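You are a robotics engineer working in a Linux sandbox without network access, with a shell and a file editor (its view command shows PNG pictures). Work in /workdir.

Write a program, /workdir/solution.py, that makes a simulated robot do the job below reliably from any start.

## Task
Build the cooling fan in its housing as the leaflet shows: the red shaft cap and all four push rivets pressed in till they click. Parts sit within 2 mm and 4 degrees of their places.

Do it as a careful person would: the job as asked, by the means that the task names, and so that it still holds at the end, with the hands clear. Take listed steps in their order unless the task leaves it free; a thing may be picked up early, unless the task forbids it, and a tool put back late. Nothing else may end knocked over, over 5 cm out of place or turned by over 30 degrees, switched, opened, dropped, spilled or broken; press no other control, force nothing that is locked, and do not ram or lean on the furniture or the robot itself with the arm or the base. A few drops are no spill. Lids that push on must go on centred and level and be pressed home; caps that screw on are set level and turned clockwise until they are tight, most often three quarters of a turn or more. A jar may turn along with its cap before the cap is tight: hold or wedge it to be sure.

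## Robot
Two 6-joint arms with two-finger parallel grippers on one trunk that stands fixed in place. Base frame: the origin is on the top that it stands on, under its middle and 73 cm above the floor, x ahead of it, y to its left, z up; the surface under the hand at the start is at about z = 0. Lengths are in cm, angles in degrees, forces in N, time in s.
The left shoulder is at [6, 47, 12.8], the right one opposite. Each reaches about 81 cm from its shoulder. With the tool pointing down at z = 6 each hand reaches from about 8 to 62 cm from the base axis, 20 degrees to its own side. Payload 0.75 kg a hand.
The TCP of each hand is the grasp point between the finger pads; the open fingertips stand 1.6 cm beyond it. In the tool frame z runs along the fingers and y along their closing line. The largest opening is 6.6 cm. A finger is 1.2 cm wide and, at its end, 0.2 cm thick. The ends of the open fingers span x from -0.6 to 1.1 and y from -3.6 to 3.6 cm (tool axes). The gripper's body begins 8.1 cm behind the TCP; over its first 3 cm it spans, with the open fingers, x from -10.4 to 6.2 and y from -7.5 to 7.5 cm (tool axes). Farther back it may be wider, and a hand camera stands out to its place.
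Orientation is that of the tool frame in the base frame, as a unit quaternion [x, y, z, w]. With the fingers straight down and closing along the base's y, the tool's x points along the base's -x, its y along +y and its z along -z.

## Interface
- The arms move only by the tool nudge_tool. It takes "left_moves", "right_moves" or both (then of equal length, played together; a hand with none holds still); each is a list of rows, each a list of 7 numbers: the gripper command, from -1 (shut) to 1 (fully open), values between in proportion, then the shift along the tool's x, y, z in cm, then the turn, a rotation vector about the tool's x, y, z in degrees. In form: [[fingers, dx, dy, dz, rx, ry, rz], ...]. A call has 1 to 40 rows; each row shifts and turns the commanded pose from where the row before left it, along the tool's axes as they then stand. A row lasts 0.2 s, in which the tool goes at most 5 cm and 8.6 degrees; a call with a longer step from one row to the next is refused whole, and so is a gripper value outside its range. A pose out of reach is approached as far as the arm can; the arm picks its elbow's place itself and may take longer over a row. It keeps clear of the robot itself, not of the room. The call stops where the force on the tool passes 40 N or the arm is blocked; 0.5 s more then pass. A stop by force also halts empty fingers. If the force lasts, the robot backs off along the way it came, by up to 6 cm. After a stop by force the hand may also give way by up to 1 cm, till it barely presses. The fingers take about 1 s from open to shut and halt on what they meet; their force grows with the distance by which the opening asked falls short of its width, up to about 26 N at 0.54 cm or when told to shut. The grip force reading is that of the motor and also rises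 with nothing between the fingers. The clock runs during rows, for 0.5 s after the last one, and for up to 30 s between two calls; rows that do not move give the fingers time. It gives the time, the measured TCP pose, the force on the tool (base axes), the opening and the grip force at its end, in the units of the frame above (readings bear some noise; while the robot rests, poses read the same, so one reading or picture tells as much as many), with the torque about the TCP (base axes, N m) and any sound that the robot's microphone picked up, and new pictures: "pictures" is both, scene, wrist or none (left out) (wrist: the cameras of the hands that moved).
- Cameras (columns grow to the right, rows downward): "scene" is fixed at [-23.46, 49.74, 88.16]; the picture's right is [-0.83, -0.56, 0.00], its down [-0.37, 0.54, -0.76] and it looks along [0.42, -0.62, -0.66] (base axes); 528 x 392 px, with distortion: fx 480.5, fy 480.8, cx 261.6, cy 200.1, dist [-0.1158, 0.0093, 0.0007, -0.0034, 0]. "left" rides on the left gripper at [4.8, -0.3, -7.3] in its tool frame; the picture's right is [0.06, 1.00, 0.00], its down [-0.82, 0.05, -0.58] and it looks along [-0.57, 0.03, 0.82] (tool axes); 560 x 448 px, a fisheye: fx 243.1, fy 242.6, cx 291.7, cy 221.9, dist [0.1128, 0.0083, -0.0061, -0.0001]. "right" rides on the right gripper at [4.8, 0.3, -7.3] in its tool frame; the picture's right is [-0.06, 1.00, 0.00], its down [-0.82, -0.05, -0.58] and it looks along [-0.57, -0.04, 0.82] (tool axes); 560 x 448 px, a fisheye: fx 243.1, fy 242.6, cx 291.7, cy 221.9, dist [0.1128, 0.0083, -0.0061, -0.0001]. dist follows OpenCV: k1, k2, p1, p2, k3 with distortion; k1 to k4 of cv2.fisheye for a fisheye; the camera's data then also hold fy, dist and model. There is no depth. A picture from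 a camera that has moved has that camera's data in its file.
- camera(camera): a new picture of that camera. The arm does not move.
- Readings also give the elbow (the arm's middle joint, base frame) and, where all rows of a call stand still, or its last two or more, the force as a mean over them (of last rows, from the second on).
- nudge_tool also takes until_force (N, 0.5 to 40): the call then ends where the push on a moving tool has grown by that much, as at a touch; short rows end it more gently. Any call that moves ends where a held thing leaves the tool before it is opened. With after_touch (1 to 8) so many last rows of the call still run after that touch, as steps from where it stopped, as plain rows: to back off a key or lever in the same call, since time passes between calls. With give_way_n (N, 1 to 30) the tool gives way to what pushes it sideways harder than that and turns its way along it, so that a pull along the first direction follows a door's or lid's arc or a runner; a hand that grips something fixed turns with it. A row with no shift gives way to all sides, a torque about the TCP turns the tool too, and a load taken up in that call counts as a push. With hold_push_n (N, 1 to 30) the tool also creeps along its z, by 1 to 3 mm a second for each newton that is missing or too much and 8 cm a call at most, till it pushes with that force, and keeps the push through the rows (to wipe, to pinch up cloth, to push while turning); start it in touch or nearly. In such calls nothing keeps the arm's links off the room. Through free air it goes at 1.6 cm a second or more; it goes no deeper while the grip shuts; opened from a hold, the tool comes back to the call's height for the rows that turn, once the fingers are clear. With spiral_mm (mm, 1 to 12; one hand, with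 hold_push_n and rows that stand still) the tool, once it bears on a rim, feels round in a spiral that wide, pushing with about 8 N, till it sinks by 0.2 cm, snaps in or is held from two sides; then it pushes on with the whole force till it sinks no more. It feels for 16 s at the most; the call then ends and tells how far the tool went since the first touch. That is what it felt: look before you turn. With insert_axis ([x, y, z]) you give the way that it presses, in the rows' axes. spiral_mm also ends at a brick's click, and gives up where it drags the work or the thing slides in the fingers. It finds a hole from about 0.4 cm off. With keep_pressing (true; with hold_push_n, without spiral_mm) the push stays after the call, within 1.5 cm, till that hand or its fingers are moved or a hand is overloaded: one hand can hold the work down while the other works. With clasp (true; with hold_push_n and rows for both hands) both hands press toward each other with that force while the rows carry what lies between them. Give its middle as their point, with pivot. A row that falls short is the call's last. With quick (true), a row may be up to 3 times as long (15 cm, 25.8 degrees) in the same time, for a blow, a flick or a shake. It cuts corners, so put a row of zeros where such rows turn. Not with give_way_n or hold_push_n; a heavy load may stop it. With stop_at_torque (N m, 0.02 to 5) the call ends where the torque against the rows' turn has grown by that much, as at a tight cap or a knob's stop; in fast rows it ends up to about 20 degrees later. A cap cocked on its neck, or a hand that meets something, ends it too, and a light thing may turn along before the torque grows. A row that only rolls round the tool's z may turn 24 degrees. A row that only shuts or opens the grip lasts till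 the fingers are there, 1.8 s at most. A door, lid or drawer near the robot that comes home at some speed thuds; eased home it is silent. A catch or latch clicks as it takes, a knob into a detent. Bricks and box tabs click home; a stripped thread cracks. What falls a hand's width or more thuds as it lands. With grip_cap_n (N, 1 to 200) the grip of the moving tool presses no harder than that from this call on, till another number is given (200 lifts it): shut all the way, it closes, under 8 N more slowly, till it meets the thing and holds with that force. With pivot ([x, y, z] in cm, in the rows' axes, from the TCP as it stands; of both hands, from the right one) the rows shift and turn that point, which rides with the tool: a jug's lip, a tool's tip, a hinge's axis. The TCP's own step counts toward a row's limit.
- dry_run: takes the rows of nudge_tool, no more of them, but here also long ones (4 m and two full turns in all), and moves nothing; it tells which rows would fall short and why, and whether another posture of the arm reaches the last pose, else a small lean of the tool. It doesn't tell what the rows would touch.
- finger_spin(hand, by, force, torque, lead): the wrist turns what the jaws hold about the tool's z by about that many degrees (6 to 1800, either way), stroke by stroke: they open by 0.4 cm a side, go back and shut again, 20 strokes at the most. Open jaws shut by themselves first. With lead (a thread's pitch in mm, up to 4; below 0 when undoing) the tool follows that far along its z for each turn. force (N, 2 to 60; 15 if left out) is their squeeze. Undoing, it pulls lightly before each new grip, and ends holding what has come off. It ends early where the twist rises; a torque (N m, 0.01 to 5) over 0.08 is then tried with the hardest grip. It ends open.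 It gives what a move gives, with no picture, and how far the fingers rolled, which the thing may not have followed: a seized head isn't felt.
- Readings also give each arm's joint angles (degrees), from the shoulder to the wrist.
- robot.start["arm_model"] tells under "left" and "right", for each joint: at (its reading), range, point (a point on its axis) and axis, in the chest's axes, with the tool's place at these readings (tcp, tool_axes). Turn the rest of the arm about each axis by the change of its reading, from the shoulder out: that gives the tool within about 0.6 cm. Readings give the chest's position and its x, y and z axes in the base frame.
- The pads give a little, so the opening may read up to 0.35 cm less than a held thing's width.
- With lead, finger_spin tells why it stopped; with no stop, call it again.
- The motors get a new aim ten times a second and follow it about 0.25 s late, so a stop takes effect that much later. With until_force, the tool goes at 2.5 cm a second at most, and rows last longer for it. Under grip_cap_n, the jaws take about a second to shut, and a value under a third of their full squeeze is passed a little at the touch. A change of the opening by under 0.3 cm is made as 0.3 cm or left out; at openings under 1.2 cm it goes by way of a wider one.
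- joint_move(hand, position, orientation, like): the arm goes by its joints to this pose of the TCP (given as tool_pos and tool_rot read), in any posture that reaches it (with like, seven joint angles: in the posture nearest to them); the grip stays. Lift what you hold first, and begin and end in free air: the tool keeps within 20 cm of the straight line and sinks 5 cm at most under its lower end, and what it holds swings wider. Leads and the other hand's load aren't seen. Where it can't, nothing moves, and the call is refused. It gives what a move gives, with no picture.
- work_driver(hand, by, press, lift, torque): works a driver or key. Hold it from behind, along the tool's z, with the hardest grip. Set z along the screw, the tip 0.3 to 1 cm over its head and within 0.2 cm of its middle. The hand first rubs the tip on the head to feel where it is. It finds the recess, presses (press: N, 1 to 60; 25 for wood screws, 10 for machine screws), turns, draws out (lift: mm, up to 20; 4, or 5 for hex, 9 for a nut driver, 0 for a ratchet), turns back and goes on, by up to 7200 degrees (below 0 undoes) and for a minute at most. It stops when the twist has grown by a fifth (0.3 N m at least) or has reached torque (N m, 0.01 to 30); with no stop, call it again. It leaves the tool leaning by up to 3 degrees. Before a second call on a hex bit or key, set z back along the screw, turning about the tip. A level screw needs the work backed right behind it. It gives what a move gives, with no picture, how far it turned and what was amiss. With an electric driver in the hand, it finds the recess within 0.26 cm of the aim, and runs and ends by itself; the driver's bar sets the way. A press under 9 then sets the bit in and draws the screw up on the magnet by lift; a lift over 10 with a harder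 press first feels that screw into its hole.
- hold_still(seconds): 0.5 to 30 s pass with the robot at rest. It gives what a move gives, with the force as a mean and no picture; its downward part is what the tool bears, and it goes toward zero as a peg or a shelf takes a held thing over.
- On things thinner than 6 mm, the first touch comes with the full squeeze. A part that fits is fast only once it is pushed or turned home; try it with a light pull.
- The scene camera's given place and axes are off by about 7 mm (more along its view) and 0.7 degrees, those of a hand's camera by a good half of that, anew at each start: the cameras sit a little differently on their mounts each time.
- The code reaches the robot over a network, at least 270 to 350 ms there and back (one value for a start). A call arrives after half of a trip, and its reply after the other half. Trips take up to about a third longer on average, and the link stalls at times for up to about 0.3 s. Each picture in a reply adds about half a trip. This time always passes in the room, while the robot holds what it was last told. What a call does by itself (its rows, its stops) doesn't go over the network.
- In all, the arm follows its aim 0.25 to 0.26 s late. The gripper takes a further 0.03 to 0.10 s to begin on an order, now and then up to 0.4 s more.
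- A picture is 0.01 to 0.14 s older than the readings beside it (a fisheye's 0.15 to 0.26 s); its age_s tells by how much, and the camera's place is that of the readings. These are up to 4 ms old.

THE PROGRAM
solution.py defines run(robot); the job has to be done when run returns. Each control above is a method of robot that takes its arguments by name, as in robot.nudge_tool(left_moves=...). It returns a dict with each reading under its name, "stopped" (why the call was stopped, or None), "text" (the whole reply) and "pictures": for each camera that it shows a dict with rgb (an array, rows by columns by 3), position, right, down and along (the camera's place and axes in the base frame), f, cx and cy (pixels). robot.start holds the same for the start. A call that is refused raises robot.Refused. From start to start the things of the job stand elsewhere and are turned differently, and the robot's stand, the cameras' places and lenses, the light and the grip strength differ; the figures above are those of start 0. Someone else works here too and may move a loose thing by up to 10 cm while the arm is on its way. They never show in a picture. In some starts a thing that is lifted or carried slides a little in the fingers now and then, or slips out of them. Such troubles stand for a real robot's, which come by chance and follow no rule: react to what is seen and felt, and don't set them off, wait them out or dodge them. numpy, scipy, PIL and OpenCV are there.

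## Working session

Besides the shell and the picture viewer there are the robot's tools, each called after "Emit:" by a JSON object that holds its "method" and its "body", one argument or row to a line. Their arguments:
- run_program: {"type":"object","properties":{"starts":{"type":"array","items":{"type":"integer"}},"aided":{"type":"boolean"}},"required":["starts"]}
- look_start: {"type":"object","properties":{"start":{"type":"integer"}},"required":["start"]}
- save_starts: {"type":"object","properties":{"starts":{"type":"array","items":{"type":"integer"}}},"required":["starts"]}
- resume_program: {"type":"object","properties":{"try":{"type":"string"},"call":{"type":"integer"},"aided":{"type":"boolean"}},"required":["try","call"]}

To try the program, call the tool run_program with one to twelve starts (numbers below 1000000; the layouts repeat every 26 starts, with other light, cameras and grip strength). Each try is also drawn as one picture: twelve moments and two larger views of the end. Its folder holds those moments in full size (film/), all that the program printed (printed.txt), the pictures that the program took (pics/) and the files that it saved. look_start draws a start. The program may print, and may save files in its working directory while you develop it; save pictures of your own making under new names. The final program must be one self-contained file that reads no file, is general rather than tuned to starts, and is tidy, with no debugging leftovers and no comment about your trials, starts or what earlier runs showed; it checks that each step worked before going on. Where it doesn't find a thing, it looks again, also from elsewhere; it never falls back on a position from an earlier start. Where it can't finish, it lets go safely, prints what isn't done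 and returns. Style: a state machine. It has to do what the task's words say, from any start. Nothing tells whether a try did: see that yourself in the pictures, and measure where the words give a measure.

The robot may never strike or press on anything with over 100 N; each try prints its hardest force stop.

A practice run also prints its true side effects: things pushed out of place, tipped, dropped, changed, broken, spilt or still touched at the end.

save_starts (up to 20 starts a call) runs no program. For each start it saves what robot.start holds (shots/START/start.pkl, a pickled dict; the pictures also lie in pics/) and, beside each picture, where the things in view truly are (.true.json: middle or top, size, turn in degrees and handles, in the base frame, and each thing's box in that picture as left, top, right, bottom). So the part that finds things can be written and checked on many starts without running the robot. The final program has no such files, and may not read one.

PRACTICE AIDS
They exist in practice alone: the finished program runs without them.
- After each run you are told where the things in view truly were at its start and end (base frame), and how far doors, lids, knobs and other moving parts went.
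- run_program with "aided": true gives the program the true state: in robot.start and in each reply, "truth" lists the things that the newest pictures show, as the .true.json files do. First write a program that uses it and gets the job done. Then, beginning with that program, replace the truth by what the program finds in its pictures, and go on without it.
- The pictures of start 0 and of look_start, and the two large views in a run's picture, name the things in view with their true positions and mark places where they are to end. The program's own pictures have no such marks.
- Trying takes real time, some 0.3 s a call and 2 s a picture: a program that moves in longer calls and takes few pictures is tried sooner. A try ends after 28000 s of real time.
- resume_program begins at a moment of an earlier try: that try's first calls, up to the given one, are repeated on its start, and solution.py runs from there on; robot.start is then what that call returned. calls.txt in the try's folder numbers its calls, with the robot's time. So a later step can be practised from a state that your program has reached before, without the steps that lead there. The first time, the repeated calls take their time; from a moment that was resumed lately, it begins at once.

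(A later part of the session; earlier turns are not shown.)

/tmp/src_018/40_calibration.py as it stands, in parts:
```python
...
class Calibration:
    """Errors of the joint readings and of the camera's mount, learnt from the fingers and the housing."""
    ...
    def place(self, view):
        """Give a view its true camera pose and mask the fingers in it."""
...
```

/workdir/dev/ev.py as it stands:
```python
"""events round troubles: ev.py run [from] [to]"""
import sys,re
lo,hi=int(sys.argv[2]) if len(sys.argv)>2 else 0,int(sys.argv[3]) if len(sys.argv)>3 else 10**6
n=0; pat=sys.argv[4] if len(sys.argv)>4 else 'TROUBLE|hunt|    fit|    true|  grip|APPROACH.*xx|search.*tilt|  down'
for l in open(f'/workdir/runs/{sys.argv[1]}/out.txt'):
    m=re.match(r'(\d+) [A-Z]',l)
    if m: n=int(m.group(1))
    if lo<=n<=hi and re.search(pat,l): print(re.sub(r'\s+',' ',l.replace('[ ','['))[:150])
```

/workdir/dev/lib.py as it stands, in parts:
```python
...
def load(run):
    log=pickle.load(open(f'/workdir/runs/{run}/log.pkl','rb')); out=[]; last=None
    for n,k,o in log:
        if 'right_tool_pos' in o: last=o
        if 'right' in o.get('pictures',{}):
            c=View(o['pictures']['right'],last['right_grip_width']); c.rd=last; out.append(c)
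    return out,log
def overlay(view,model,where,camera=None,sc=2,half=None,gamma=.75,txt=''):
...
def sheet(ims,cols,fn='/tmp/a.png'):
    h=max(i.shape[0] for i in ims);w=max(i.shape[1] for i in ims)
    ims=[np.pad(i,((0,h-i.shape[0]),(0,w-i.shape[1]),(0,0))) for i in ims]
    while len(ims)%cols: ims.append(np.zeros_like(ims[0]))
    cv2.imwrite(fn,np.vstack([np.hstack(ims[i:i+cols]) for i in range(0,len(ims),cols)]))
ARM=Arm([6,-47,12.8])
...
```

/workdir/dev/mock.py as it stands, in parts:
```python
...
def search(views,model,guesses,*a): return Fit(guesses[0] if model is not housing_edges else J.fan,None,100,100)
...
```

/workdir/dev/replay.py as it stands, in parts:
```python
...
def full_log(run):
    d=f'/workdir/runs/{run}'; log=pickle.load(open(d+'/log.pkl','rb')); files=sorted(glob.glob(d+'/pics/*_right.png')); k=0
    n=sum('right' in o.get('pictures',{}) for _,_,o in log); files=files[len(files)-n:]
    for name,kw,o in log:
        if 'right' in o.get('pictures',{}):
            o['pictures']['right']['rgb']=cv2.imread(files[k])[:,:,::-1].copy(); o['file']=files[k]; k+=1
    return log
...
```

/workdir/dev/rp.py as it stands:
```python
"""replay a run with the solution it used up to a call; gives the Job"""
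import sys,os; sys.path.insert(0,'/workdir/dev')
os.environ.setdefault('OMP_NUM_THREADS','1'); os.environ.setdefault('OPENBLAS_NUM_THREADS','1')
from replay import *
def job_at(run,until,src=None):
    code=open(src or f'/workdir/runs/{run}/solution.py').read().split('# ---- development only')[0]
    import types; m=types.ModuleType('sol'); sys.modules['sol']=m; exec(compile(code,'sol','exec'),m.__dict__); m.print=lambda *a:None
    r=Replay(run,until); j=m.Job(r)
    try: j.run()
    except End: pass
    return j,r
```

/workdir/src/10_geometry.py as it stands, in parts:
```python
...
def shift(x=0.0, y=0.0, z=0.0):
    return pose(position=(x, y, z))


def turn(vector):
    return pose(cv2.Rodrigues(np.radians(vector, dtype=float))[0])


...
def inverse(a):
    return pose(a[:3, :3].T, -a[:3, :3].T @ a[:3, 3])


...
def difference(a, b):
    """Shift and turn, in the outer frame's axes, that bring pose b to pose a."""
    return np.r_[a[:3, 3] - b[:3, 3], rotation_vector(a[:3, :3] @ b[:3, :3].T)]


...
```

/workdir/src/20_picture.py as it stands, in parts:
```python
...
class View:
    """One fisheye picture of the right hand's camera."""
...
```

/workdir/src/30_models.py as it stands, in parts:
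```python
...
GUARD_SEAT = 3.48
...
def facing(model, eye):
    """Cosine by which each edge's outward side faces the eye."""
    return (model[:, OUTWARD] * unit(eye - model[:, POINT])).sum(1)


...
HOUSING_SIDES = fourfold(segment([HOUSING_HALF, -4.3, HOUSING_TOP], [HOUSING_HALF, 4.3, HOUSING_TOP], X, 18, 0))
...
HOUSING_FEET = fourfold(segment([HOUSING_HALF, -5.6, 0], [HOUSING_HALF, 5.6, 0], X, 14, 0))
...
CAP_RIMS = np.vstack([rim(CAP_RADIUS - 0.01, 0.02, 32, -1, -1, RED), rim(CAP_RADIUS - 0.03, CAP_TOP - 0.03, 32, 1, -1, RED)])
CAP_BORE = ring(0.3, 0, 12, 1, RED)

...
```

```bash
cd /workdir; python dev/ev.py 019_start5 243 420 'hunt|    fit|    true|found shaft|MAP|search.*tilt' | head -14; echo == 3;  python dev/ev.py 019_start3 160 560 'TROUBLE|hunt|    fit|    true|search|T fan h|T finger|CHECK|  fan|  down' | head -56
```

```text
279 MAP shaft cap t=599 
 found shaft cap ['36.6 -24.7 179/180 1.00'] 
 search 283 cap_edges 50 1.00 at [36.57 -24.67 0.04] tilt 0 d [-0.04 0.05 -1.05] flat 
 search 286 cap_edges 34 0.77 at [36.6 -24.64 -0.04] tilt 0 d [0.04 0.03 -0.08] flat 
 search 387 cap_edges 41 0.93 at [38. -14.93 -0.1 ] tilt 0 d [0.01 0.07 -0.1 ] flat 
== 3
 search 171 rotor_edges 132 0.79 at [37.57 -11.47 3.77] tilt 3 d [-0.04 -0.05 0.04] 
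200 CHECK rotor t=413 
 search 201 hub_edges 36 0.90 at [38.03 -6.98 0.93] d [-0.03 -0. -0.07 -0.49 -0.87 0. ] 
 search 205 cap_edges 41 0.93 at [36.58 -34.24 -0.14] tilt 0 d [0.01 0.05 -0.11] flat 
 !! TROUBLE 221 injected drop | width 3.1 | [] 
 hunt 246 lead [ 1.91 -11.83] sweep [0.78] cpu 2 
 fit 244 0.91 [ 1.88 -16.84 0.34] tilt 1 
 true [ 1.92 -16.9 0.6 ] 0 
 search 250 cap_edges 41 0.93 at [39.9 -23.78 -0.19] tilt 0 d [-0.04 0.04 -0.07] flat 
 !! TROUBLE 264 injected drop | width 3.07 | [] 
 fan True (array([38.09, -6.95]), 17) 
 hunt 287 lead [-0.28 -0.38] sweep [0.76] cpu 2 
 fit 186 0.69 [0.26 -1.14 3.84] tilt 72 
 true [0.3 -1.1 4. ] 0 
 search 291 cap_edges 15 0.26 at [38.42 -7.71 3.68] tilt 73 d [-0. -0.14 0. ] 
 fan True (array([38.14, -6.94]), 17) 
 fan True (array([38.08, -7.01]), 17) 
 fan True (array([38.07, -6.96]), 17) 
 hunt 350 lead [-0.26 -0.37] sweep [0.75] cpu 2 
 fit 262 0.98 [0.28 -1.12 3.86] tilt 0 
 true [0.3 -1.1 4. ] 0 
 search 354 cap_edges 44 0.98 at [38.3 -8.15 3.35] tilt 1 d [-0.06 -0.07 0.04] 
382 CHECK shaft cap t=822 
 search 383 cap_edges 44 1.00 at [37.95 -7.12 3.44] d [-0.02 0.01 -0.11 0.59 0.14 0. ] 
 search 387 guard_edges 223 0.90 at [26.81 -41.7 -0.07] tilt 1 d [-0.06 -0.02 -0.13] flat 
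 T finger guard 27.6 -41.5 4.5 1.0 0 [3.1, 5.9] 
 T finger guard 34.9 -5.3 8.6 107.0 0 [7.2, 10.0] 
 !! TROUBLE 401 injected drop | width 4.77 | [] 
 T finger guard 37.2 -6.4 5.2 107.0 0 [3.8, 6.5] 
 fan True (array([37.99, -7.15]), 17) 
 hunt 425 lead [-0.08 -0.38] sweep [0.56, 0.39, 0.36, 0.34, 0.33, 0.33, 0.33] cpu 39 
 fit 1262 0.82 [-1.44 0.53 6.41] tilt 0 
 true [-1.39 0.52 5.2 ] 0 
 search 429 guard_edges 202 0.83 at [36.61 -6.61 3.68] tilt 1 d [0.07 0.01 -0.03] 
 T finger guard 37.1 -6.5 8.3 107.0 0 [6.9, 9.7] 
 T finger guard 41.5 -9.7 8.5 107.0 1 [7.1, 9.9] 
 T finger guard 38.8 -7.2 6.2 108.0 1 [4.8, 7.6] 
448 INSERT finger guard t=988 
 T finger guard 38.8 -7.2 5.1 108.0 1 [3.6, 6.6] 
455 CHECK finger guard t=997 
 search 456 guard_edges 208 0.88 at [38.19 -7.43 3.6 ] d [0.01 0.01 0.12 -1.25 -1.11 0.24] 
 search 460 rivet_edges 54 0.96 at [42.56 -21.97 0.73] tilt 90 d [-0.05 0. 0.09] flat 
 search 479 rivet_edges 48 0.83 at [38.42 -24.06 0.78] tilt 90 d [-0.04 -0.09 0.08] flat 
 !! TROUBLE 491 injected drop | width 2.79 | [] 
 fan True (array([38.19, -7.46]), 18) 
 hunt 516 lead [5.06 2.82] sweep [0.52, 0.44, 0.44, 0.43] cpu 7 
 fit 191 0.60 [12.18 -2.41 5.56] tilt 146 
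 fit 147 0.55 [12.21 -5.9 5.62] tilt 76 
 fit 175 0.54 [12.31 -0.91 5.64] tilt 99 
 fit 200 0.52 [2.13 2.35 5.08] tilt 74 
 true [7.41 1.45 0.7 ] 90 
 search 520 rivet_edges 34 0.57 at [49.96 -10.22 5.9 ] tilt 148 d [-0.2 -0.22 -0.03] 
 down 525 [0.06 0.05 0.16] [-1.3, 0.7, 4.2] 
 down 526 [0.04 -0.01 0.02] [0.7, 1.5, 4.9] 
 down 527 [-0.07 0. -0.2 ] [1.6, 1.6, 5.0] 
 !! TROUBLE 531 the fingers have missed the push rivet | width 2.2 | [] 
```

```bash
cd /workdir; python dev/ev.py 019_start3 70 170 'TROUBLE|    true|T fan h|  fan|not where' | head; python dev/ev.py 019_start3 440 456 'held|fit_fan|lower|settled'; echo == 5; python dev/ev.py 019_start5 283 420 'T shaft|lower|INSERT|SET_DOWN' | head -12;  grep -c "INSERT shaft" runs/019_start5/out.txt
cat > /tmp/v.py <<'E'
exec(open('/workdir/dev/lib.py').read())
def crop(run,k,c,h=60,sc=3):
    im=full_log(run)[k][2]['pictures']['right']['rgb'][:,:,::-1]; return cv2.resize(im[max(c[1]-h,0):c[1]+h,c[0]-h:c[0]+h],(360,360),interpolation=cv2.INTER_CUBIC)
sheet([crop('019_start5',283,(292,160),45),crop('019_start5',286,(292,160),45),crop('019_start3',456,(292,150),150)],3)
E
python /tmp/v.py
```

```text
 fan True (array([35.92, -10.88]), 8) 
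 !! TROUBLE 143 injected drop | width 5.7 | [] 
 fan True (array([38.08, -6.98]), 17) 
 true [-0.39 -4.4 5. ] 3 
 held 443 ['127 0.68', '127 0.68'] [0. 0. -0. 0.23 0.08 -0.01] w 3.16 
 fit_fan 443 36 0.92 [0.01 0.06 0.01 0.02 0.01 0.08] 
 settled 1 [-0.04 0.04 -0.09] [-0. 0.25 0.21] 
 held 445 ['156 0.83', '156 0.83'] [-0. 0. 0.01 -0.16 -0.09 -0.01] w 3.16 
 fit_fan 445 13 0.68 [0.18 -0.35 0. 0.03 0.03 0.02] 
 settled 3 [-0.03 0.04 -0.01] [0.26 -0.02 0.1 ] 
 lower 449 0.90 [0. -0.07 0.8 ] [1.4, -1.3, 1.0] 
 lower 450 0.60 [0.01 0. 0.54] [-4.7, -7.1, -1.0] 
 lower 451 0.30 [0.03 0.02 0.42] [3.7, 3.5, 0.6] 
 lower 452 0.00 [-0.07 0.04 0.15] [1.1, -0.6, 4.7] 
 lower 453 -0.30 [-0.07 0.06 0.13] [1.1, 0.7, 9.0] 
 fit_fan 456 55 0.34 [-0.05 0.01 -0.04 0.15 0.04 -0.19] 
== 5
 T shaft cap 36.9 -24.0 3.9 62.0 179 [3.3, 4.4] 
 T shaft cap 35.3 -3.3 7.6 65.0 180 [7.0, 8.2] 
 T shaft cap 35.6 -3.3 5.1 64.0 180 [4.6, 5.7] 
308 INSERT shaft cap t=649 
 lower 309 0.70 [0.02 0.07 0.91] [5.3, 9.1, -0.7] 
 lower 310 0.35 [0.01 -0.03 0.6 ] [-2.7, -2.3, 2.2] 
 lower 311 0.10 [0.14 0.09 0.57] [0.9, 0.0, 6.1] 
 lower 312 1.50 [-0.06 -0.1 1.54] [-0.4, 0.4, -3.9] 
 T shaft cap 35.5 -3.3 5.6 64.0 180 [5.1, 6.2] 
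323 INSERT shaft cap t=668 
 lower 324 0.70 [0.04 -0.06 0.73] [0.7, 1.5, 1.4] 
 lower 325 0.35 [0.16 0. 0.57] [-0.9, -1.9, 7.1] 
36
```

View /tmp/a.png

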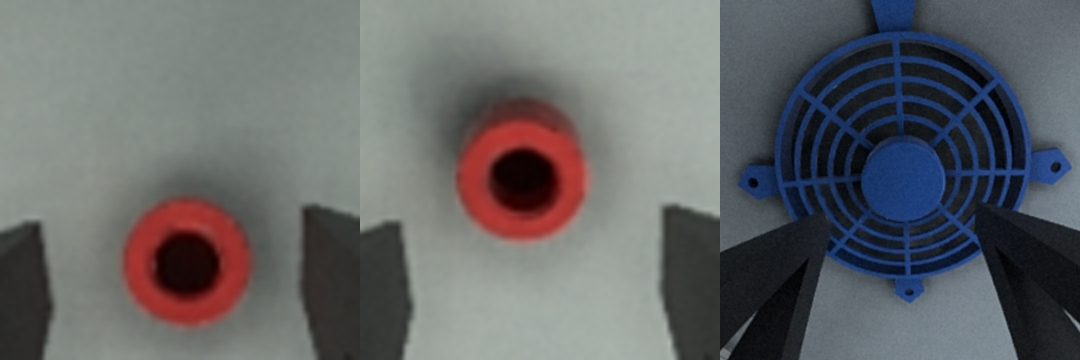

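```bash
cd /workdir; sed -i "s|files=sorted(glob.glob(d+'/pics/\*_right.png'))|files=sorted(glob.glob(d+'/pics/*_right.png'),key=lambda f:int(os.path.basename(f).split('_')[0]))|" dev/replay.py; sed -i 's/CAP_BORE = ring(0.3, 0, 12, 1, RED)/CAP_BORE = ring(0.42, 0, 20, 1, RED)/' src/30_models.py
grep -n "T fan housing" runs/019_start{3,9,13}/out.txt | cut -c1-90; grep -n -B9 "T grey parts pad" runs/019_start9/out.txt | grep -v "  T [a-f,h-z]" | sed -n 1,200p | awk '/T grey/{c++} c>=1' | tail -12 | cut -c1-140
for s in 9 13; do echo == $s; python dev/ev.py 019_start$s 330 900 'TROUBLE|hunt|    fit.*[^d] *$|    true|T grey' | grep -v "fit.* 0\.[45][0-9] " | head -24; done
```

```text
runs/019_start3/out.txt:2:   T fan housing 32.7 -8.9 2.1 110.0 0 [0.0, 4.2]
runs/019_start3/out.txt:17:   T fan housing 38.7 -6.8 2.1 107.0 0 [0.0, 4.2]
runs/019_start9/out.txt:2:   T fan housing 39.5 -0.3 2.1 177.0 0 [0.0, 4.2]
runs/019_start9/out.txt:275:   T fan housing 39.1 -0.7 2.2 176.0 1 [0.0, 4.4]
runs/019_start9/out.txt:336:   T fan housing 40.9 -1.0 2.1 -177.0 0 [0.0, 4.2]
runs/019_start9/out.txt:748:   T fan housing 41.0 -1.1 2.1 -174.0 0 [0.0, 4.2]
runs/019_start13/out.txt:2:   T fan housing 42.7 -6.4 2.1 89.0 0 [0.0, 4.2]
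runs/019_start13/out.txt:377:   T fan housing 42.5 -6.6 2.1 88.0 0 [0.0, 4.2]
570:   T grey parts pad 35.0 16.2 1.1 -90.0 0 [0.0, 2.1]
== 9
 !! TROUBLE 333 injected drop | width 2.78 | [] 
 hunt 355 lead [3.55 3.16] sweep [0.65, 0.5, 0.5, 0.45, 0.44, 0.44, 0.43] cpu 12 
 true 
 !! TROUBLE 442 injected drop | width 2.78 | [] 
 hunt 466 lead [-5.24 5.25] sweep [0.66, 0.58, 0.54, 0.51, 0.48, 0.45, 0.43] cpu 11 
 fit 69 0.72 [5.57 4.92 4.5 ] tilt 6 fitted 
 fit 212 0.63 [-5.54 7.81 0.64] tilt 90 
 true [5.72 4.87 4. ] 0 [-5.96 7.53 0.7 ] 90 
 !! TROUBLE 485 stopped in row 7 (right hand): the held thing left the tool; the comma | width 0.0 | ['stopped in row 7 (right hand): the held '] 
 hunt 508 lead [-7.82 7.18] sweep [0.65, 0.52, 0.51, 0.46, 0.45, 0.44, 0.44] cpu 11 
 fit 259 0.75 [-7.3 7.39 0.63] tilt 90 
 fit 140 0.71 [-1.23 -2.11 5.56] tilt 53 
 true [4.98 5.62 4. ] 0 [-7.83 7.17 0.7 ] 90 
 !! TROUBLE 591 the fingers have met something beside the push rivet | width 2.18 | [] 
 hunt 614 lead [-13.45 12.97] sweep [0.6, 0.54, 0.53, 0.52, 0.52, 0.51, 0.5] cpu 11 
 fit 148 0.79 [-5.75 4.86 4.73] tilt 2 fitted 
 true [-5.69 4.81 4. ] 0 
 !! TROUBLE 638 injected drop | width 2.78 | [] 
 hunt 661 lead [-9.1 -20.1] sweep [0.59] cpu 3 
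 fit 306 0.82 [-9.56 -19.5 0.63] tilt 90 
 true [-10.23 -19.28 0.7 ] 90 
 hunt 760 lead [-0. -0.02] sweep [0.74, 0.7, 0.67, 0.63, 0.45, 0.42, 0.42] cpu 12 
 fit 213 0.75 [5.55 -4.87 4.64] tilt 3 fitted 
 fit 215 0.72 [-5.55 4.95 4.58] tilt 6 fitted 
== 13
 !! TROUBLE 372 injected drop | width 4.77 | [] 
 hunt 395 lead [ 3.53 -11.05] sweep [0.63, 0.37, 0.35, 0.33, 0.32, 0.32, 0.3] cpu 39 
 fit 1332 0.85 [ 2.73 -14.15 4.27] tilt 19 
 true [ 2.9 -13.92 3.1 ] 19 
 !! TROUBLE 453 injected drop | width 2.75 | [] 
 hunt 476 lead [4.97 4.66] sweep [0.5, 0.48, 0.46, 0.46, 0.46, 0.45, 0.44] cpu 10 
 fit 152 0.61 [12.18 3.84 5.75] tilt 139 
 true [7.13 3.65 0.7 ] 90 
 !! TROUBLE 576 injected drop | width 2.77 | [] 
 hunt 601 lead [-4.97 4.99] sweep [0.48, 0.46, 0.46] cpu 5 
 fit 101 0.63 [5.35 4.98 4.64] tilt 4 fitted 
 true [-4.78 9.41 1.1 ] 180 [7.21 3.78 0.7 ] 90 [-16.27 10.64 0.7 ] 90 [5.41 5.09 4. ] 0 
 hunt 756 lead [-0.01 0.05] sweep [0.7, 0.62] cpu 4 
 fit 189 0.67 [-5.17 5.49 4.62] tilt 4 fitted 
 fit 149 0.64 [5.3 5.26 4.54] tilt 7 fitted 
 true [-4.75 9.52 1.1 ] 180 [7.22 3.86 0.7 ] 90 [-5.17 5.33 4. ] 0 [5.33 5.07 4. ] 0 
 hunt 825 lead [0.04 -0. ] sweep [0.7, 0.64] cpu 4 
 fit 217 0.70 [5.31 5.2 4.61] tilt 5 fitted 
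 true [-4.75 9.52 1.1 ] 180 [7.22 3.86 0.7 ] 90 [-5.17 5.33 4. ] 0 [5.33 5.07 4. ] 0 
 hunt 902 lead [-0.03 -0.02] sweep [0.7, 0.64] cpu 4 
 fit 223 0.78 [5.28 5.21 4.58] tilt 1 fitted 
 fit 183 0.62 [-5.19 5.44 4.73] tilt 5 fitted 
 true [-4.75 9.53 1.1 ] 180 [7.22 3.86 0.7 ] 90 [-5.17 5.33 4. ] 0 [5.33 5.07 4. ] 0 
```

```bash
cd /workdir; cat > /tmp/g.py <<'E'
exec(open('/workdir/dev/lib.py').read())
import re
from rp import job_at
def outer_edges(view, eye): return np.vstack([HOUSING_SIDES, HOUSING_FEET[facing(HOUSING_FEET, eye) > 0.15]])
ims=[]
for run in sys.argv[1:]:
    t=open(f'/workdir/runs/{run}/out.txt').read(); k=int(re.search(r'(\d+) CHECK finger',t).group(1))
    j,r=job_at(run,k); c=Calibration(ARM,j.calibration.given_mount); c.mount=j.calibration.mount; c.offsets=j.calibration.offsets
    o=r.log[k+1][2]; v=c.place(View(o['pictures']['right'],o['right_grip_width']))
    pickle.dump((v,j.fan),open(f'/tmp/gc_{run}.pkl','wb'))
E
(python /tmp/g.py 019_start3 018_start11 016_start24 & python /tmp/g.py 018_start40 018_start22 018_start1 019_start13; wait) 2>&1 | tail -3
cat > /tmp/g2.py <<'E'
exec(open('/workdir/dev/lib.py').read())
def outer_edges(view, eye): return np.vstack([HOUSING_SIDES, HOUSING_FEET[facing(HOUSING_FEET, eye) > 0.15]])
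ims=[]
for f in sorted(glob.glob('/tmp/gc_*.pkl'))[::-1]:
    v,fan=pickle.load(open(f,'rb'))
    g=search([v],guard_edges,[fan@shift(z=GUARD_SEAT)],8,(.3,.3,.3,2,2,5),(3,2,2))
    h=search([v],outer_edges,[fan@turn(Z*a) for a in (-2,0,2)],12,(.3,.3,.1,.3,.3,2),(3,2,2))
    print(f[8:-4],'h',h.matched,'%.2f'%h.share,difference(h.pose,fan),'g',difference(inverse(h.pose)@g.pose,shift(z=GUARD_SEAT)))
    if len(ims)<2: ims.append(overlay(v,outer_edges,h.pose,sc=2)[:560,260:920])
sheet(ims,2)
E
python /tmp/g2.py
```

```text
  File "sol", line 1819, in align
  File "sol", line 804, in look
KeyError: 'right'
018_start40 h 46 0.81 [ 0.01  0.03 -0.03  0.06  0.01  0.07] g [ 0.02  0.03 -0.07  0.25 -0.34 -0.06]
018_start22 h 50 0.89 [ 0.02  0.04  0.02  0.    0.03 -0.08] g [-0.04  0.04 -0.05  0.09  0.06 -0.01]
018_start1 h 50 0.89 [-0.02 -0.01 -0.02  0.01  0.07 -0.04] g [ 0.02  0.03 -0.06  0.05 -0.22  0.13]
```

View /tmp/a.png

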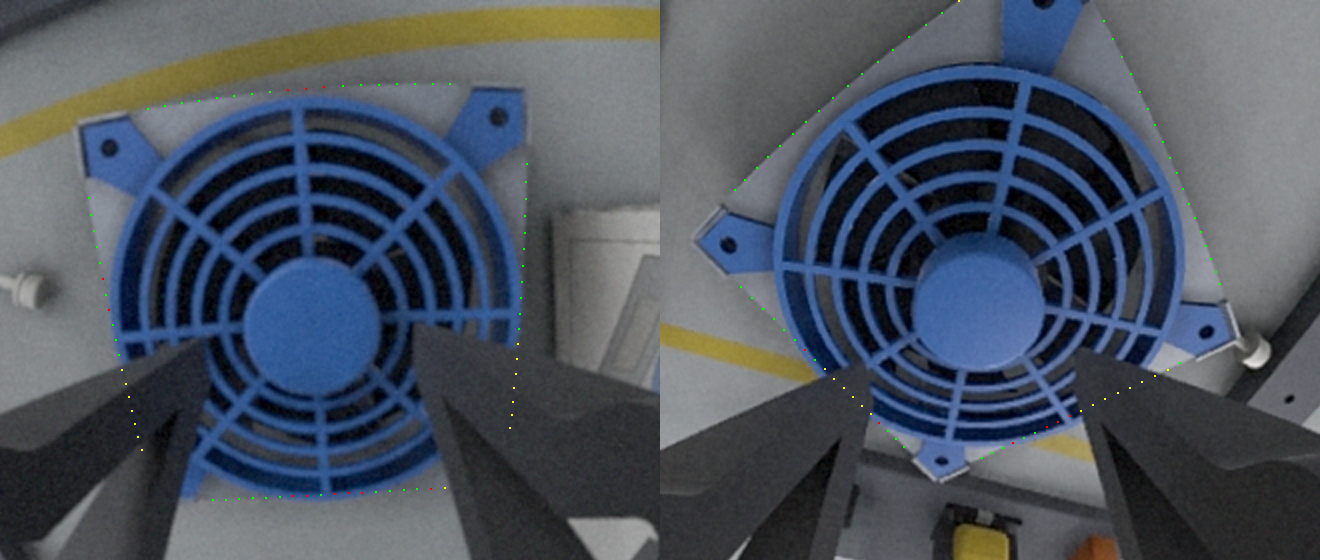

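```bash
cd /workdir; ls; wc -l src/*.py dev/*.py; ls runs | tail -30
```

```text
build.py
builds
dev
pics
runs
shots
solution.py
src
start0
survey.py
   150 src/10_geometry.py
   214 src/20_picture.py
   210 src/30_models.py
    87 src/40_calibration.py
   143 src/50_hand.py
   117 src/60_room.py
   168 src/70_plan.py
   223 src/75_parts.py
   598 src/80_job.py
    46 dev/base0.py
    18 dev/body.py
     8 dev/ev.py
    38 dev/exp1.py
    28 dev/exp2.py
    21 dev/faults.py
    31 dev/geo0.py
    18 dev/kin0.py
    20 dev/layouts.py
    62 dev/lib.py
    58 dev/mock.py
    19 dev/mont.py
   137 dev/proto.py
   133 dev/proto_base.py
    37 dev/recorder.py
    26 dev/replay.py
    58 dev/riv1.py
    11 dev/rp.py
    77 dev/shape0.py
     9 dev/slides.py
    15 dev/summ.py
     9 dev/surv1.py
    79 dev/trace.py
  2868 total
014_start19
014_start24
014_start6
015_start0
015_start5
016_start1
016_start11
016_start14
016_start19
016_start22
016_start24
016_start3
016_start4
016_start6
016_start9
017_start0
018_start1
018_start11
018_start22
018_start24
018_start40
018_start42
018_start45
018_start6
019_start0
019_start13
019_start2
019_start3
019_start5
019_start9
```

```bash
cd /workdir; cat src/10_geometry.py src/20_picture.py
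```

```text
from collections import deque
from dataclasses import dataclass, replace
from enum import Enum, auto
from functools import cached_property
from itertools import islice, product
from typing import Callable, Optional, Sequence

import cv2
import numpy as np
from scipy import ndimage
from scipy.optimize import least_squares
from scipy.spatial.transform import Rotation

# ---------------------------------------------------------------------------
# Rigid motions (4 x 4 matrices; lengths in cm, angles in degrees)
# ---------------------------------------------------------------------------

X, Y, Z = np.eye(3)


def unit(v):
    return v / (np.linalg.norm(v, axis=-1, keepdims=True) + 1e-12)


def pose(rotation=np.eye(3), position=(0, 0, 0)):
    result = np.eye(4)
    result[:3, :3] = rotation
    result[:3, 3] = position
    return result


def shift(x=0.0, y=0.0, z=0.0):
    return pose(position=(x, y, z))


def turn(vector):
    return pose(cv2.Rodrigues(np.radians(vector, dtype=float))[0])


def placed(x, y, z=0.0, yaw=0.0):
    return shift(x, y, z) @ turn(Z * yaw)


def inverse(a):
    return pose(a[:3, :3].T, -a[:3, :3].T @ a[:3, 3])


def carry(a, points):
    return np.asarray(points) @ a[:3, :3].T + a[:3, 3]


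def rotation_vector(rotation):
    return Rotation.from_matrix(rotation).as_rotvec(degrees=True)


def difference(a, b):
    """Shift and turn, in the outer frame's axes, that bring pose b to pose a."""
    return np.r_[a[:3, 3] - b[:3, 3], rotation_vector(a[:3, :3] @ b[:3, :3].T)]


def displaced(a, step):
    """The counterpart of difference: pose a after such a shift and turn."""
    return pose(turn(step[3:])[:3, :3] @ a[:3, :3], a[:3, 3] + step[:3])


def angle_between(a, b):
    return np.degrees(np.arccos(np.clip(unit(a) @ unit(b), -1, 1)))


def heading(vector):
    return np.degrees(np.arctan2(vector[1], vector[0]))


def wrapped(angle, period=360.0):
    return (angle + period / 2) % period - period / 2


def levelled(a, z=0.0):
    return placed(a[0, 3], a[1, 3], z, heading(a[:3, 0]))


def apart(a, b):
    """Horizontal distance between two poses."""
    return np.linalg.norm(a[:2, 3] - b[:2, 3])


# ---------------------------------------------------------------------------
# The right arm and its gripper
# ---------------------------------------------------------------------------

UPPER_ARM = np.array([6.0, 0.0, 30.0])
FOREARM = 30.0
WRIST_TO_TCP = 20.0
FULL_OPENING = 6.6
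TIP = np.array([0.305, 0.0, 1.61])          # middle of the fingertips' end edge, tool frame
TIP_HALF_WIDTH = 0.5
TIP_THICKNESS = 0.176
DOWN = turn(Y * 180)


class Arm:
    """Kinematics of the six joints, from the shoulder out."""

    def __init__(self, shoulder):
        self.shoulder = np.asarray(shoulder, float)

    def frames(self, q):
        base = pose(position=self.shoulder) @ turn(Z * q[0])
        upper = base @ turn(Y * q[1])
        elbow = upper @ shift(*UPPER_ARM) @ turn(Y * q[2])
        roll = elbow @ shift(z=FOREARM) @ turn(Z * q[3])
        wrist = roll @ turn(Y * q[4])
        return base, upper, elbow, roll, wrist, wrist @ turn(Z * q[5]) @ shift(z=WRIST_TO_TCP)

    def tool(self, q):
        return self.frames(q)[-1]

    def jacobian(self, q, point=(0, 0, 0)):
        """Shift (cm) and turn (degrees) of a point of the tool for one degree of each joint."""
        frames = np.array(self.frames(q))
        axes = frames[np.arange(6), :3, [2, 1, 1, 2, 1, 2]]
        levers = carry(frames[-1], point) - frames[:, :3, 3]
        return np.vstack([np.radians(np.cross(axes, levers)).T, axes.T])

    def joints(self, tools):
        """Joint angles, elbow up, for one tool pose or a stack of them; NaN out of reach."""
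        wrist = tools[..., :3, 3] - WRIST_TO_TCP * tools[..., :3, 2] - self.shoulder
        out, up = np.hypot(wrist[..., 0], wrist[..., 1]), wrist[..., 2]
        span, upper = np.hypot(out, up), np.linalg.norm(UPPER_ARM)
        with np.errstate(invalid="ignore"):
            at_shoulder = np.arccos((span ** 2 + upper ** 2 - FOREARM ** 2) / (2 * span * upper))
            at_wrist = np.arccos((span ** 2 - upper ** 2 + FOREARM ** 2) / (2 * span * FOREARM))
        swing = np.arctan2(wrist[..., 1], wrist[..., 0])
        lean = np.arctan2(out, up) - at_shoulder - np.arctan2(UPPER_ARM[0], UPPER_ARM[2])
        pitch = np.arctan2(out, up) + at_wrist
        cs, ss, cp, sp = np.cos(swing), np.sin(swing), np.cos(pitch), np.sin(pitch)
        forearm = np.stack([np.stack([cs * cp, ss * cp, -sp], -1),
                            np.stack([-ss, cs, 0 * cs], -1),
                            np.stack([cs * sp, ss * sp, cp], -1)], -2)
        hand = forearm @ tools[..., :3, :3]
        return np.degrees(np.stack([
            swing, lean, pitch - lean,
            np.arctan2(hand[..., 1, 2], hand[..., 0, 2]),
            np.arccos(np.clip(hand[..., 2, 2], -1, 1)),
            np.arctan2(hand[..., 2, 1], -hand[..., 2, 0])], -1))


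def tool_at(point, yaw, lean=0.0, roll=0.0):
    """Tool pose with the fingertips at a point; lean > 0 lowers the camera's side, roll lowers one finger."""
    return placed(*point, yaw) @ turn(Y * -lean) @ turn(X * roll) @ DOWN @ shift(*-TIP)


# ---------------------------------------------------------------------------
# Pictures, and fitting edge models to them
# ---------------------------------------------------------------------------

GREY, BLUE, RED, CREAM = range(4)
CHANNEL_MIX = np.array([[1 / 3, 1 / 3, 1 / 3], [-1, 0, 1], [1, -1, 0], [2.0, -0.5, -0.5]], np.float32)
POINT, TANGENT, OUTWARD, SIGN, CHANNEL = slice(0, 3), slice(3, 6), slice(6, 9), 9, 10


class View:
    """One fisheye picture of the right hand's camera."""

    def __init__(self, picture, opening):
        self.rgb = np.asarray(picture["rgb"])
        self.focal = np.array([picture["f"], picture["fy"]])
        self.centre = np.array([picture["cx"], picture["cy"]])
        self.distortion = np.asarray(picture["dist"])
        axes = np.column_stack([picture["right"], picture["down"], picture["along"]])
        self.read_pose = pose(Rotation.from_matrix(axes).as_matrix(), picture["position"])
        self.opening = opening
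        self.camera = self.read_pose
        self.size = np.array(self.rgb.shape[1::-1])
        rows, columns = np.indices(self.rgb.shape[:2])
        radius = np.hypot(columns - self.centre[0], rows - self.centre[1])
        self.blind = (radius > 1.15 * self.focal[0]) | (rows < 3) | (rows >= self.size[1] - 3)
        self.blind |= (columns < 3) | (columns >= self.size[0] - 3)
        self.hidden = self.blind.copy()
        self.colour = self._balanced(~self.blind & (rows < 0.45 * self.size[1]))
        self.channels = np.moveaxis(self.colour @ CHANNEL_MIX.T, -1, 0).copy()
        self.channels[CREAM] -= 4 * np.maximum(-self.channels[BLUE] - 0.3 * self.channels[GREY], 0)

    def _balanced(self, region):
        """The picture scaled so that its plain grey surfaces read (1, 1, 1)."""
        colour = cv2.GaussianBlur(self.rgb.astype(np.float32), (0, 0), 0.7)
        sample = colour[region][::5]
        level = sample.mean(1)
        plain = np.ptp(sample, axis=1) < 0.35 * level
        if plain.sum() > 200:
            sample, level = sample[plain], level[plain]
        return colour / np.maximum(np.median(sample[level >= np.median(level)], axis=0), 1)

    def pixels(self, points):
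        """Picture positions of points given in the camera's frame."""
        aside = np.hypot(points[..., 0], points[..., 1]) + 1e-9
        angle = np.arctan2(aside, points[..., 2])
        bent = angle * np.polyval(np.r_[self.distortion[3::-1], 1], np.minimum(angle, 1.5) ** 2)
        return points[..., :2] * (bent / aside)[..., None] * self.focal + self.centre

    def project(self, points):
        return self.pixels(carry(inverse(self.camera), points))

    def indices(self, pixels):
        index = np.clip(np.round(pixels), 0, self.size - 1).astype(int)
        return index[..., 1], index[..., 0]

    def sees(self, points):
        return ~self.hidden[self.indices(self.project(points))]

    def cover(self, pixels, margin=3):
        """Mark a polygon of the picture as hidden."""
        mask = np.zeros(self.hidden.shape, np.uint8)
        outline = [np.round(pixels).astype(np.int32)]
        cv2.fillPoly(mask, outline, 1)
        cv2.polylines(mask, outline, True, 1, 2 * margin + 1)
        self.hidden = self.hidden | (mask > 0)

    def plan(self, grid):
        """The colours at a grid of points, and which of the points are in sight."""
        pixels = self.project(grid).astype(np.float32)
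        colour = cv2.remap(self.colour, pixels[..., 0], pixels[..., 1], cv2.INTER_LINEAR)
        return colour, ~self.hidden[self.indices(pixels)]


def edges(points, tangents, outwards, sign, channel):
    """Edge samples. sign: +1 where the channel rises outward, -1 where it falls, 0 for either."""
    count = len(points)
    return np.c_[points, np.broadcast_to(tangents, (count, 3)), np.broadcast_to(outwards, (count, 3)),
                 np.full(count, sign), np.full(count, channel)]


def ring(radius, z, count, sign, channel=GREY, centre=(0, 0)):
    angles = (np.arange(count) + 0.5) * 2 * np.pi / count
    out = np.c_[np.cos(angles), np.sin(angles), 0 * angles]
    return edges(out * radius + [*centre, z], np.cross(Z, out), out, sign, channel)


def segment(start, end, outward, count, sign, channel=GREY):
    start, end = np.asarray(start, float), np.asarray(end, float)
    along = (np.arange(count)[:, None] + 0.5) / count
    return edges(start + (end - start) * along, unit(end - start), outward, sign, channel)


def moved(model, a):
    rotation = a[:3, :3].T
    return np.c_[carry(a, model[:, POINT]), model[:, TANGENT] @ rotation, model[:, OUTWARD] @ rotation, model[:, SIGN:]]


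def fourfold(*parts):
    return np.vstack([moved(np.vstack(parts), turn(Z * 90 * k)) for k in range(4)])


def traced(view, model, mask):
    """Pixels and outward normals of edges given in the camera's frame, and which are in sight."""
    at = view.pixels(model[:, POINT])
    along = unit(view.pixels(model[:, POINT] + 0.01 * model[:, TANGENT]) - at)
    normal = along[:, ::-1] * [1, -1]
    outward = view.pixels(model[:, POINT] + 0.01 * model[:, OUTWARD]) - at
    normal *= np.where((normal * outward).sum(1) < 0, -1, 1)[:, None]
    return at, normal, ~mask[view.indices(at)]


def profiles(view, model, at, normal, offsets):
    """Contrast across each edge, in its expected sense, at the offsets along its normal."""
    spread = normal[:, ::-1] * [1, -1]
    step = offsets[1] - offsets[0]
    wider = np.r_[offsets[0] - step, offsets, offsets[-1] + step]
    where = (at[:, None, None] + normal[:, None, None] * wider[None, :, None, None]
             + spread[:, None, None] * np.array([-1.0, 0.0, 1.0])[None, None, :, None])
    channel = np.broadcast_to(model[:, CHANNEL, None, None], where.shape[:-1])
    values = ndimage.map_coordinates(view.channels, [channel, where[..., 1], where[..., 0]], order=1, mode="nearest")
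    level = ndimage.map_coordinates(view.channels[GREY], [at[:, 1], at[:, 0]], order=1, mode="nearest")
    values = values.mean(2)
    slope = (values[:, 2:] - values[:, :-2]) / (2 * step) / (0.3 + 0.7 * level[:, None])
    return np.where(model[:, SIGN, None] == 0, np.abs(slope), slope * model[:, SIGN, None])


def edge_offsets(view, model, at, normal, reach):
    """Distance in pixels from each edge sample to its match in the picture, and the match's contrast."""
    offsets = np.arange(-reach - 0.5, reach + 0.51, 0.5)
    slope = profiles(view, model, at, normal, offsets)
    before, here, after = slope[:, :-2], slope[:, 1:-1], slope[:, 2:]
    appeal = np.where((here > before) & (here >= after), np.sqrt(np.maximum(here, 0)), 0)
    best = (appeal * np.exp(-0.5 * (offsets[1:-1] / reach) ** 2)).argmax(1)
    pick = np.arange(len(model)), best
    bend = np.minimum(before[pick] - 2 * here[pick] + after[pick], -1e-9)
    fine = np.clip(0.25 * (before[pick] - after[pick]) / bend, -0.25, 0.25)
    return offsets[1:-1][best] + fine, appeal[pick] ** 2


class Fit:
    """A fitted pose, how well the picture fixes it, and how many of the edges in sight agree."""

    def __init__(self, where, information, matched, in_sight):
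        self.pose = where
        self.information = information
        self.matched = matched
        self.missed = in_sight - matched
        self.share = matched / max(in_sight, 1)
        self.merit = matched * self.share

    def good(self, share, matched):
        return self.share >= share and self.matched >= matched


def fit_pose(views, model, start, spread, reaches=(4, 3, 2, 2), prior=None, cameras=None, unmasked=False, stray=0.01):
    """Pose that lays a model's edges on the pictures.

    model(view, eye) gives the edges in sight from the point eye of its own frame; spread is how far the
    pose is expected to lie from prior (x, y, z, and turns about them); cameras replaces the views' poses;
    stray is by how many pixels each picture may disagree with the others.
    """
    prior = start if prior is None else prior
    cameras = cameras or [view.camera for view in views]
    stiffness = np.diag(1 / np.r_[spread, np.full(2 * len(views), stray)] ** 2)
    where, strays = start, np.zeros((len(views), 2))
    for reach in reaches:
        rows, misses, trust = [], [], []
        for view, camera, own, off in zip(views, cameras, np.eye(len(views)), strays):
            local = inverse(camera) @ where
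            seen = moved(model(view, inverse(local)[:3, 3]), local)
            at, normal, clear = traced(view, seen, view.blind if unmasked else view.hidden)
            seen, at, normal = seen[clear], at[clear], normal[clear]
            miss, contrast = edge_offsets(view, seen, at + off, normal, reach)
            pull = np.stack([((view.pixels(seen[:, POINT] + 0.01 * axis) - at) * normal).sum(1) / 0.01
                             for axis in (X, Y, Z)], 1) @ camera[:3, :3].T
            lever = carry(camera, seen[:, POINT]) - where[:3, 3]
            rows.append(np.c_[pull, np.radians(np.cross(lever, pull)), np.kron(own, normal)])
            misses.append(miss)
            trust.append(np.clip((contrast - 0.008) / 0.03, 0, 1))
        rows, misses, trust = np.vstack(rows), np.concatenate(misses), np.concatenate(trust)
        step, drawback = np.zeros(len(stiffness)), stiffness @ np.r_[difference(where, prior), strays.ravel()]
        for scale in (0.6 * reach, 0.4 * reach, 0.3 * reach, 0.3 * reach):
            weights = trust / (1 + ((misses - rows @ step) / scale) ** 2) ** 2 / 0.5
            information = rows.T @ (rows * weights[:, None])
            step = np.linalg.solve(information + stiffness, rows.T @ (weights * misses) - drawback)
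        where, strays = displaced(where, step[:6]), strays + step[6:].reshape(-1, 2)
    matched = np.sum((trust > 0.15) & (np.abs(misses - rows @ step) < 0.8))
    return Fit(where, information[:6, :6], int(matched), len(misses))


def best_guesses(view, model, guesses, window, count=3, camera=None, unmasked=False):
    """Slide each guessed pose along x and y, by up to window pixels; the poses whose edges lie best."""
    camera = view.camera if camera is None else camera
    smooth = [cv2.GaussianBlur(channel, (0, 0), 1.0) for channel in view.channels]
    scale = 1 / (0.3 + 0.7 * smooth[GREY])
    slopes = np.array([np.stack(np.gradient(channel)[::-1], -1) * scale[..., None] for channel in smooth])
    mask = view.blind if unmasked else view.hidden
    steps = np.arange(-window, window + 0.1, 1.0 if window <= 8 else 2.0)
    slides = np.stack(np.meshgrid(steps, steps), -1).reshape(-1, 2)
    found = []
    for guess in guesses:
        local = inverse(camera) @ guess
        seen = moved(model(view, inverse(local)[:3, 3]), local)
        at, normal, _ = traced(view, seen, mask)
        index = view.indices(at + slides[:, None])
        slope = (slopes[(seen[:, CHANNEL].astype(int),) + index] * normal).sum(-1)
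        slope = np.where(seen[:, SIGN] == 0, 0.5 * np.abs(slope), slope * seen[:, SIGN])
        scores = (np.tanh(slope / 0.04) * ~mask[index]).sum(1) / np.sqrt(len(seen))
        middle = seen[:, POINT].mean(0)
        rate = np.stack([view.pixels(middle + 0.01 * axis) - view.pixels(middle) for axis in camera[:2, :3]], 1) / 0.01
        found.append((scores.max(), shift(*np.linalg.solve(rate, slides[scores.argmax()])) @ guess))
    return [guess for _, guess in sorted(found, key=lambda item: -item[0])[:count]]
```

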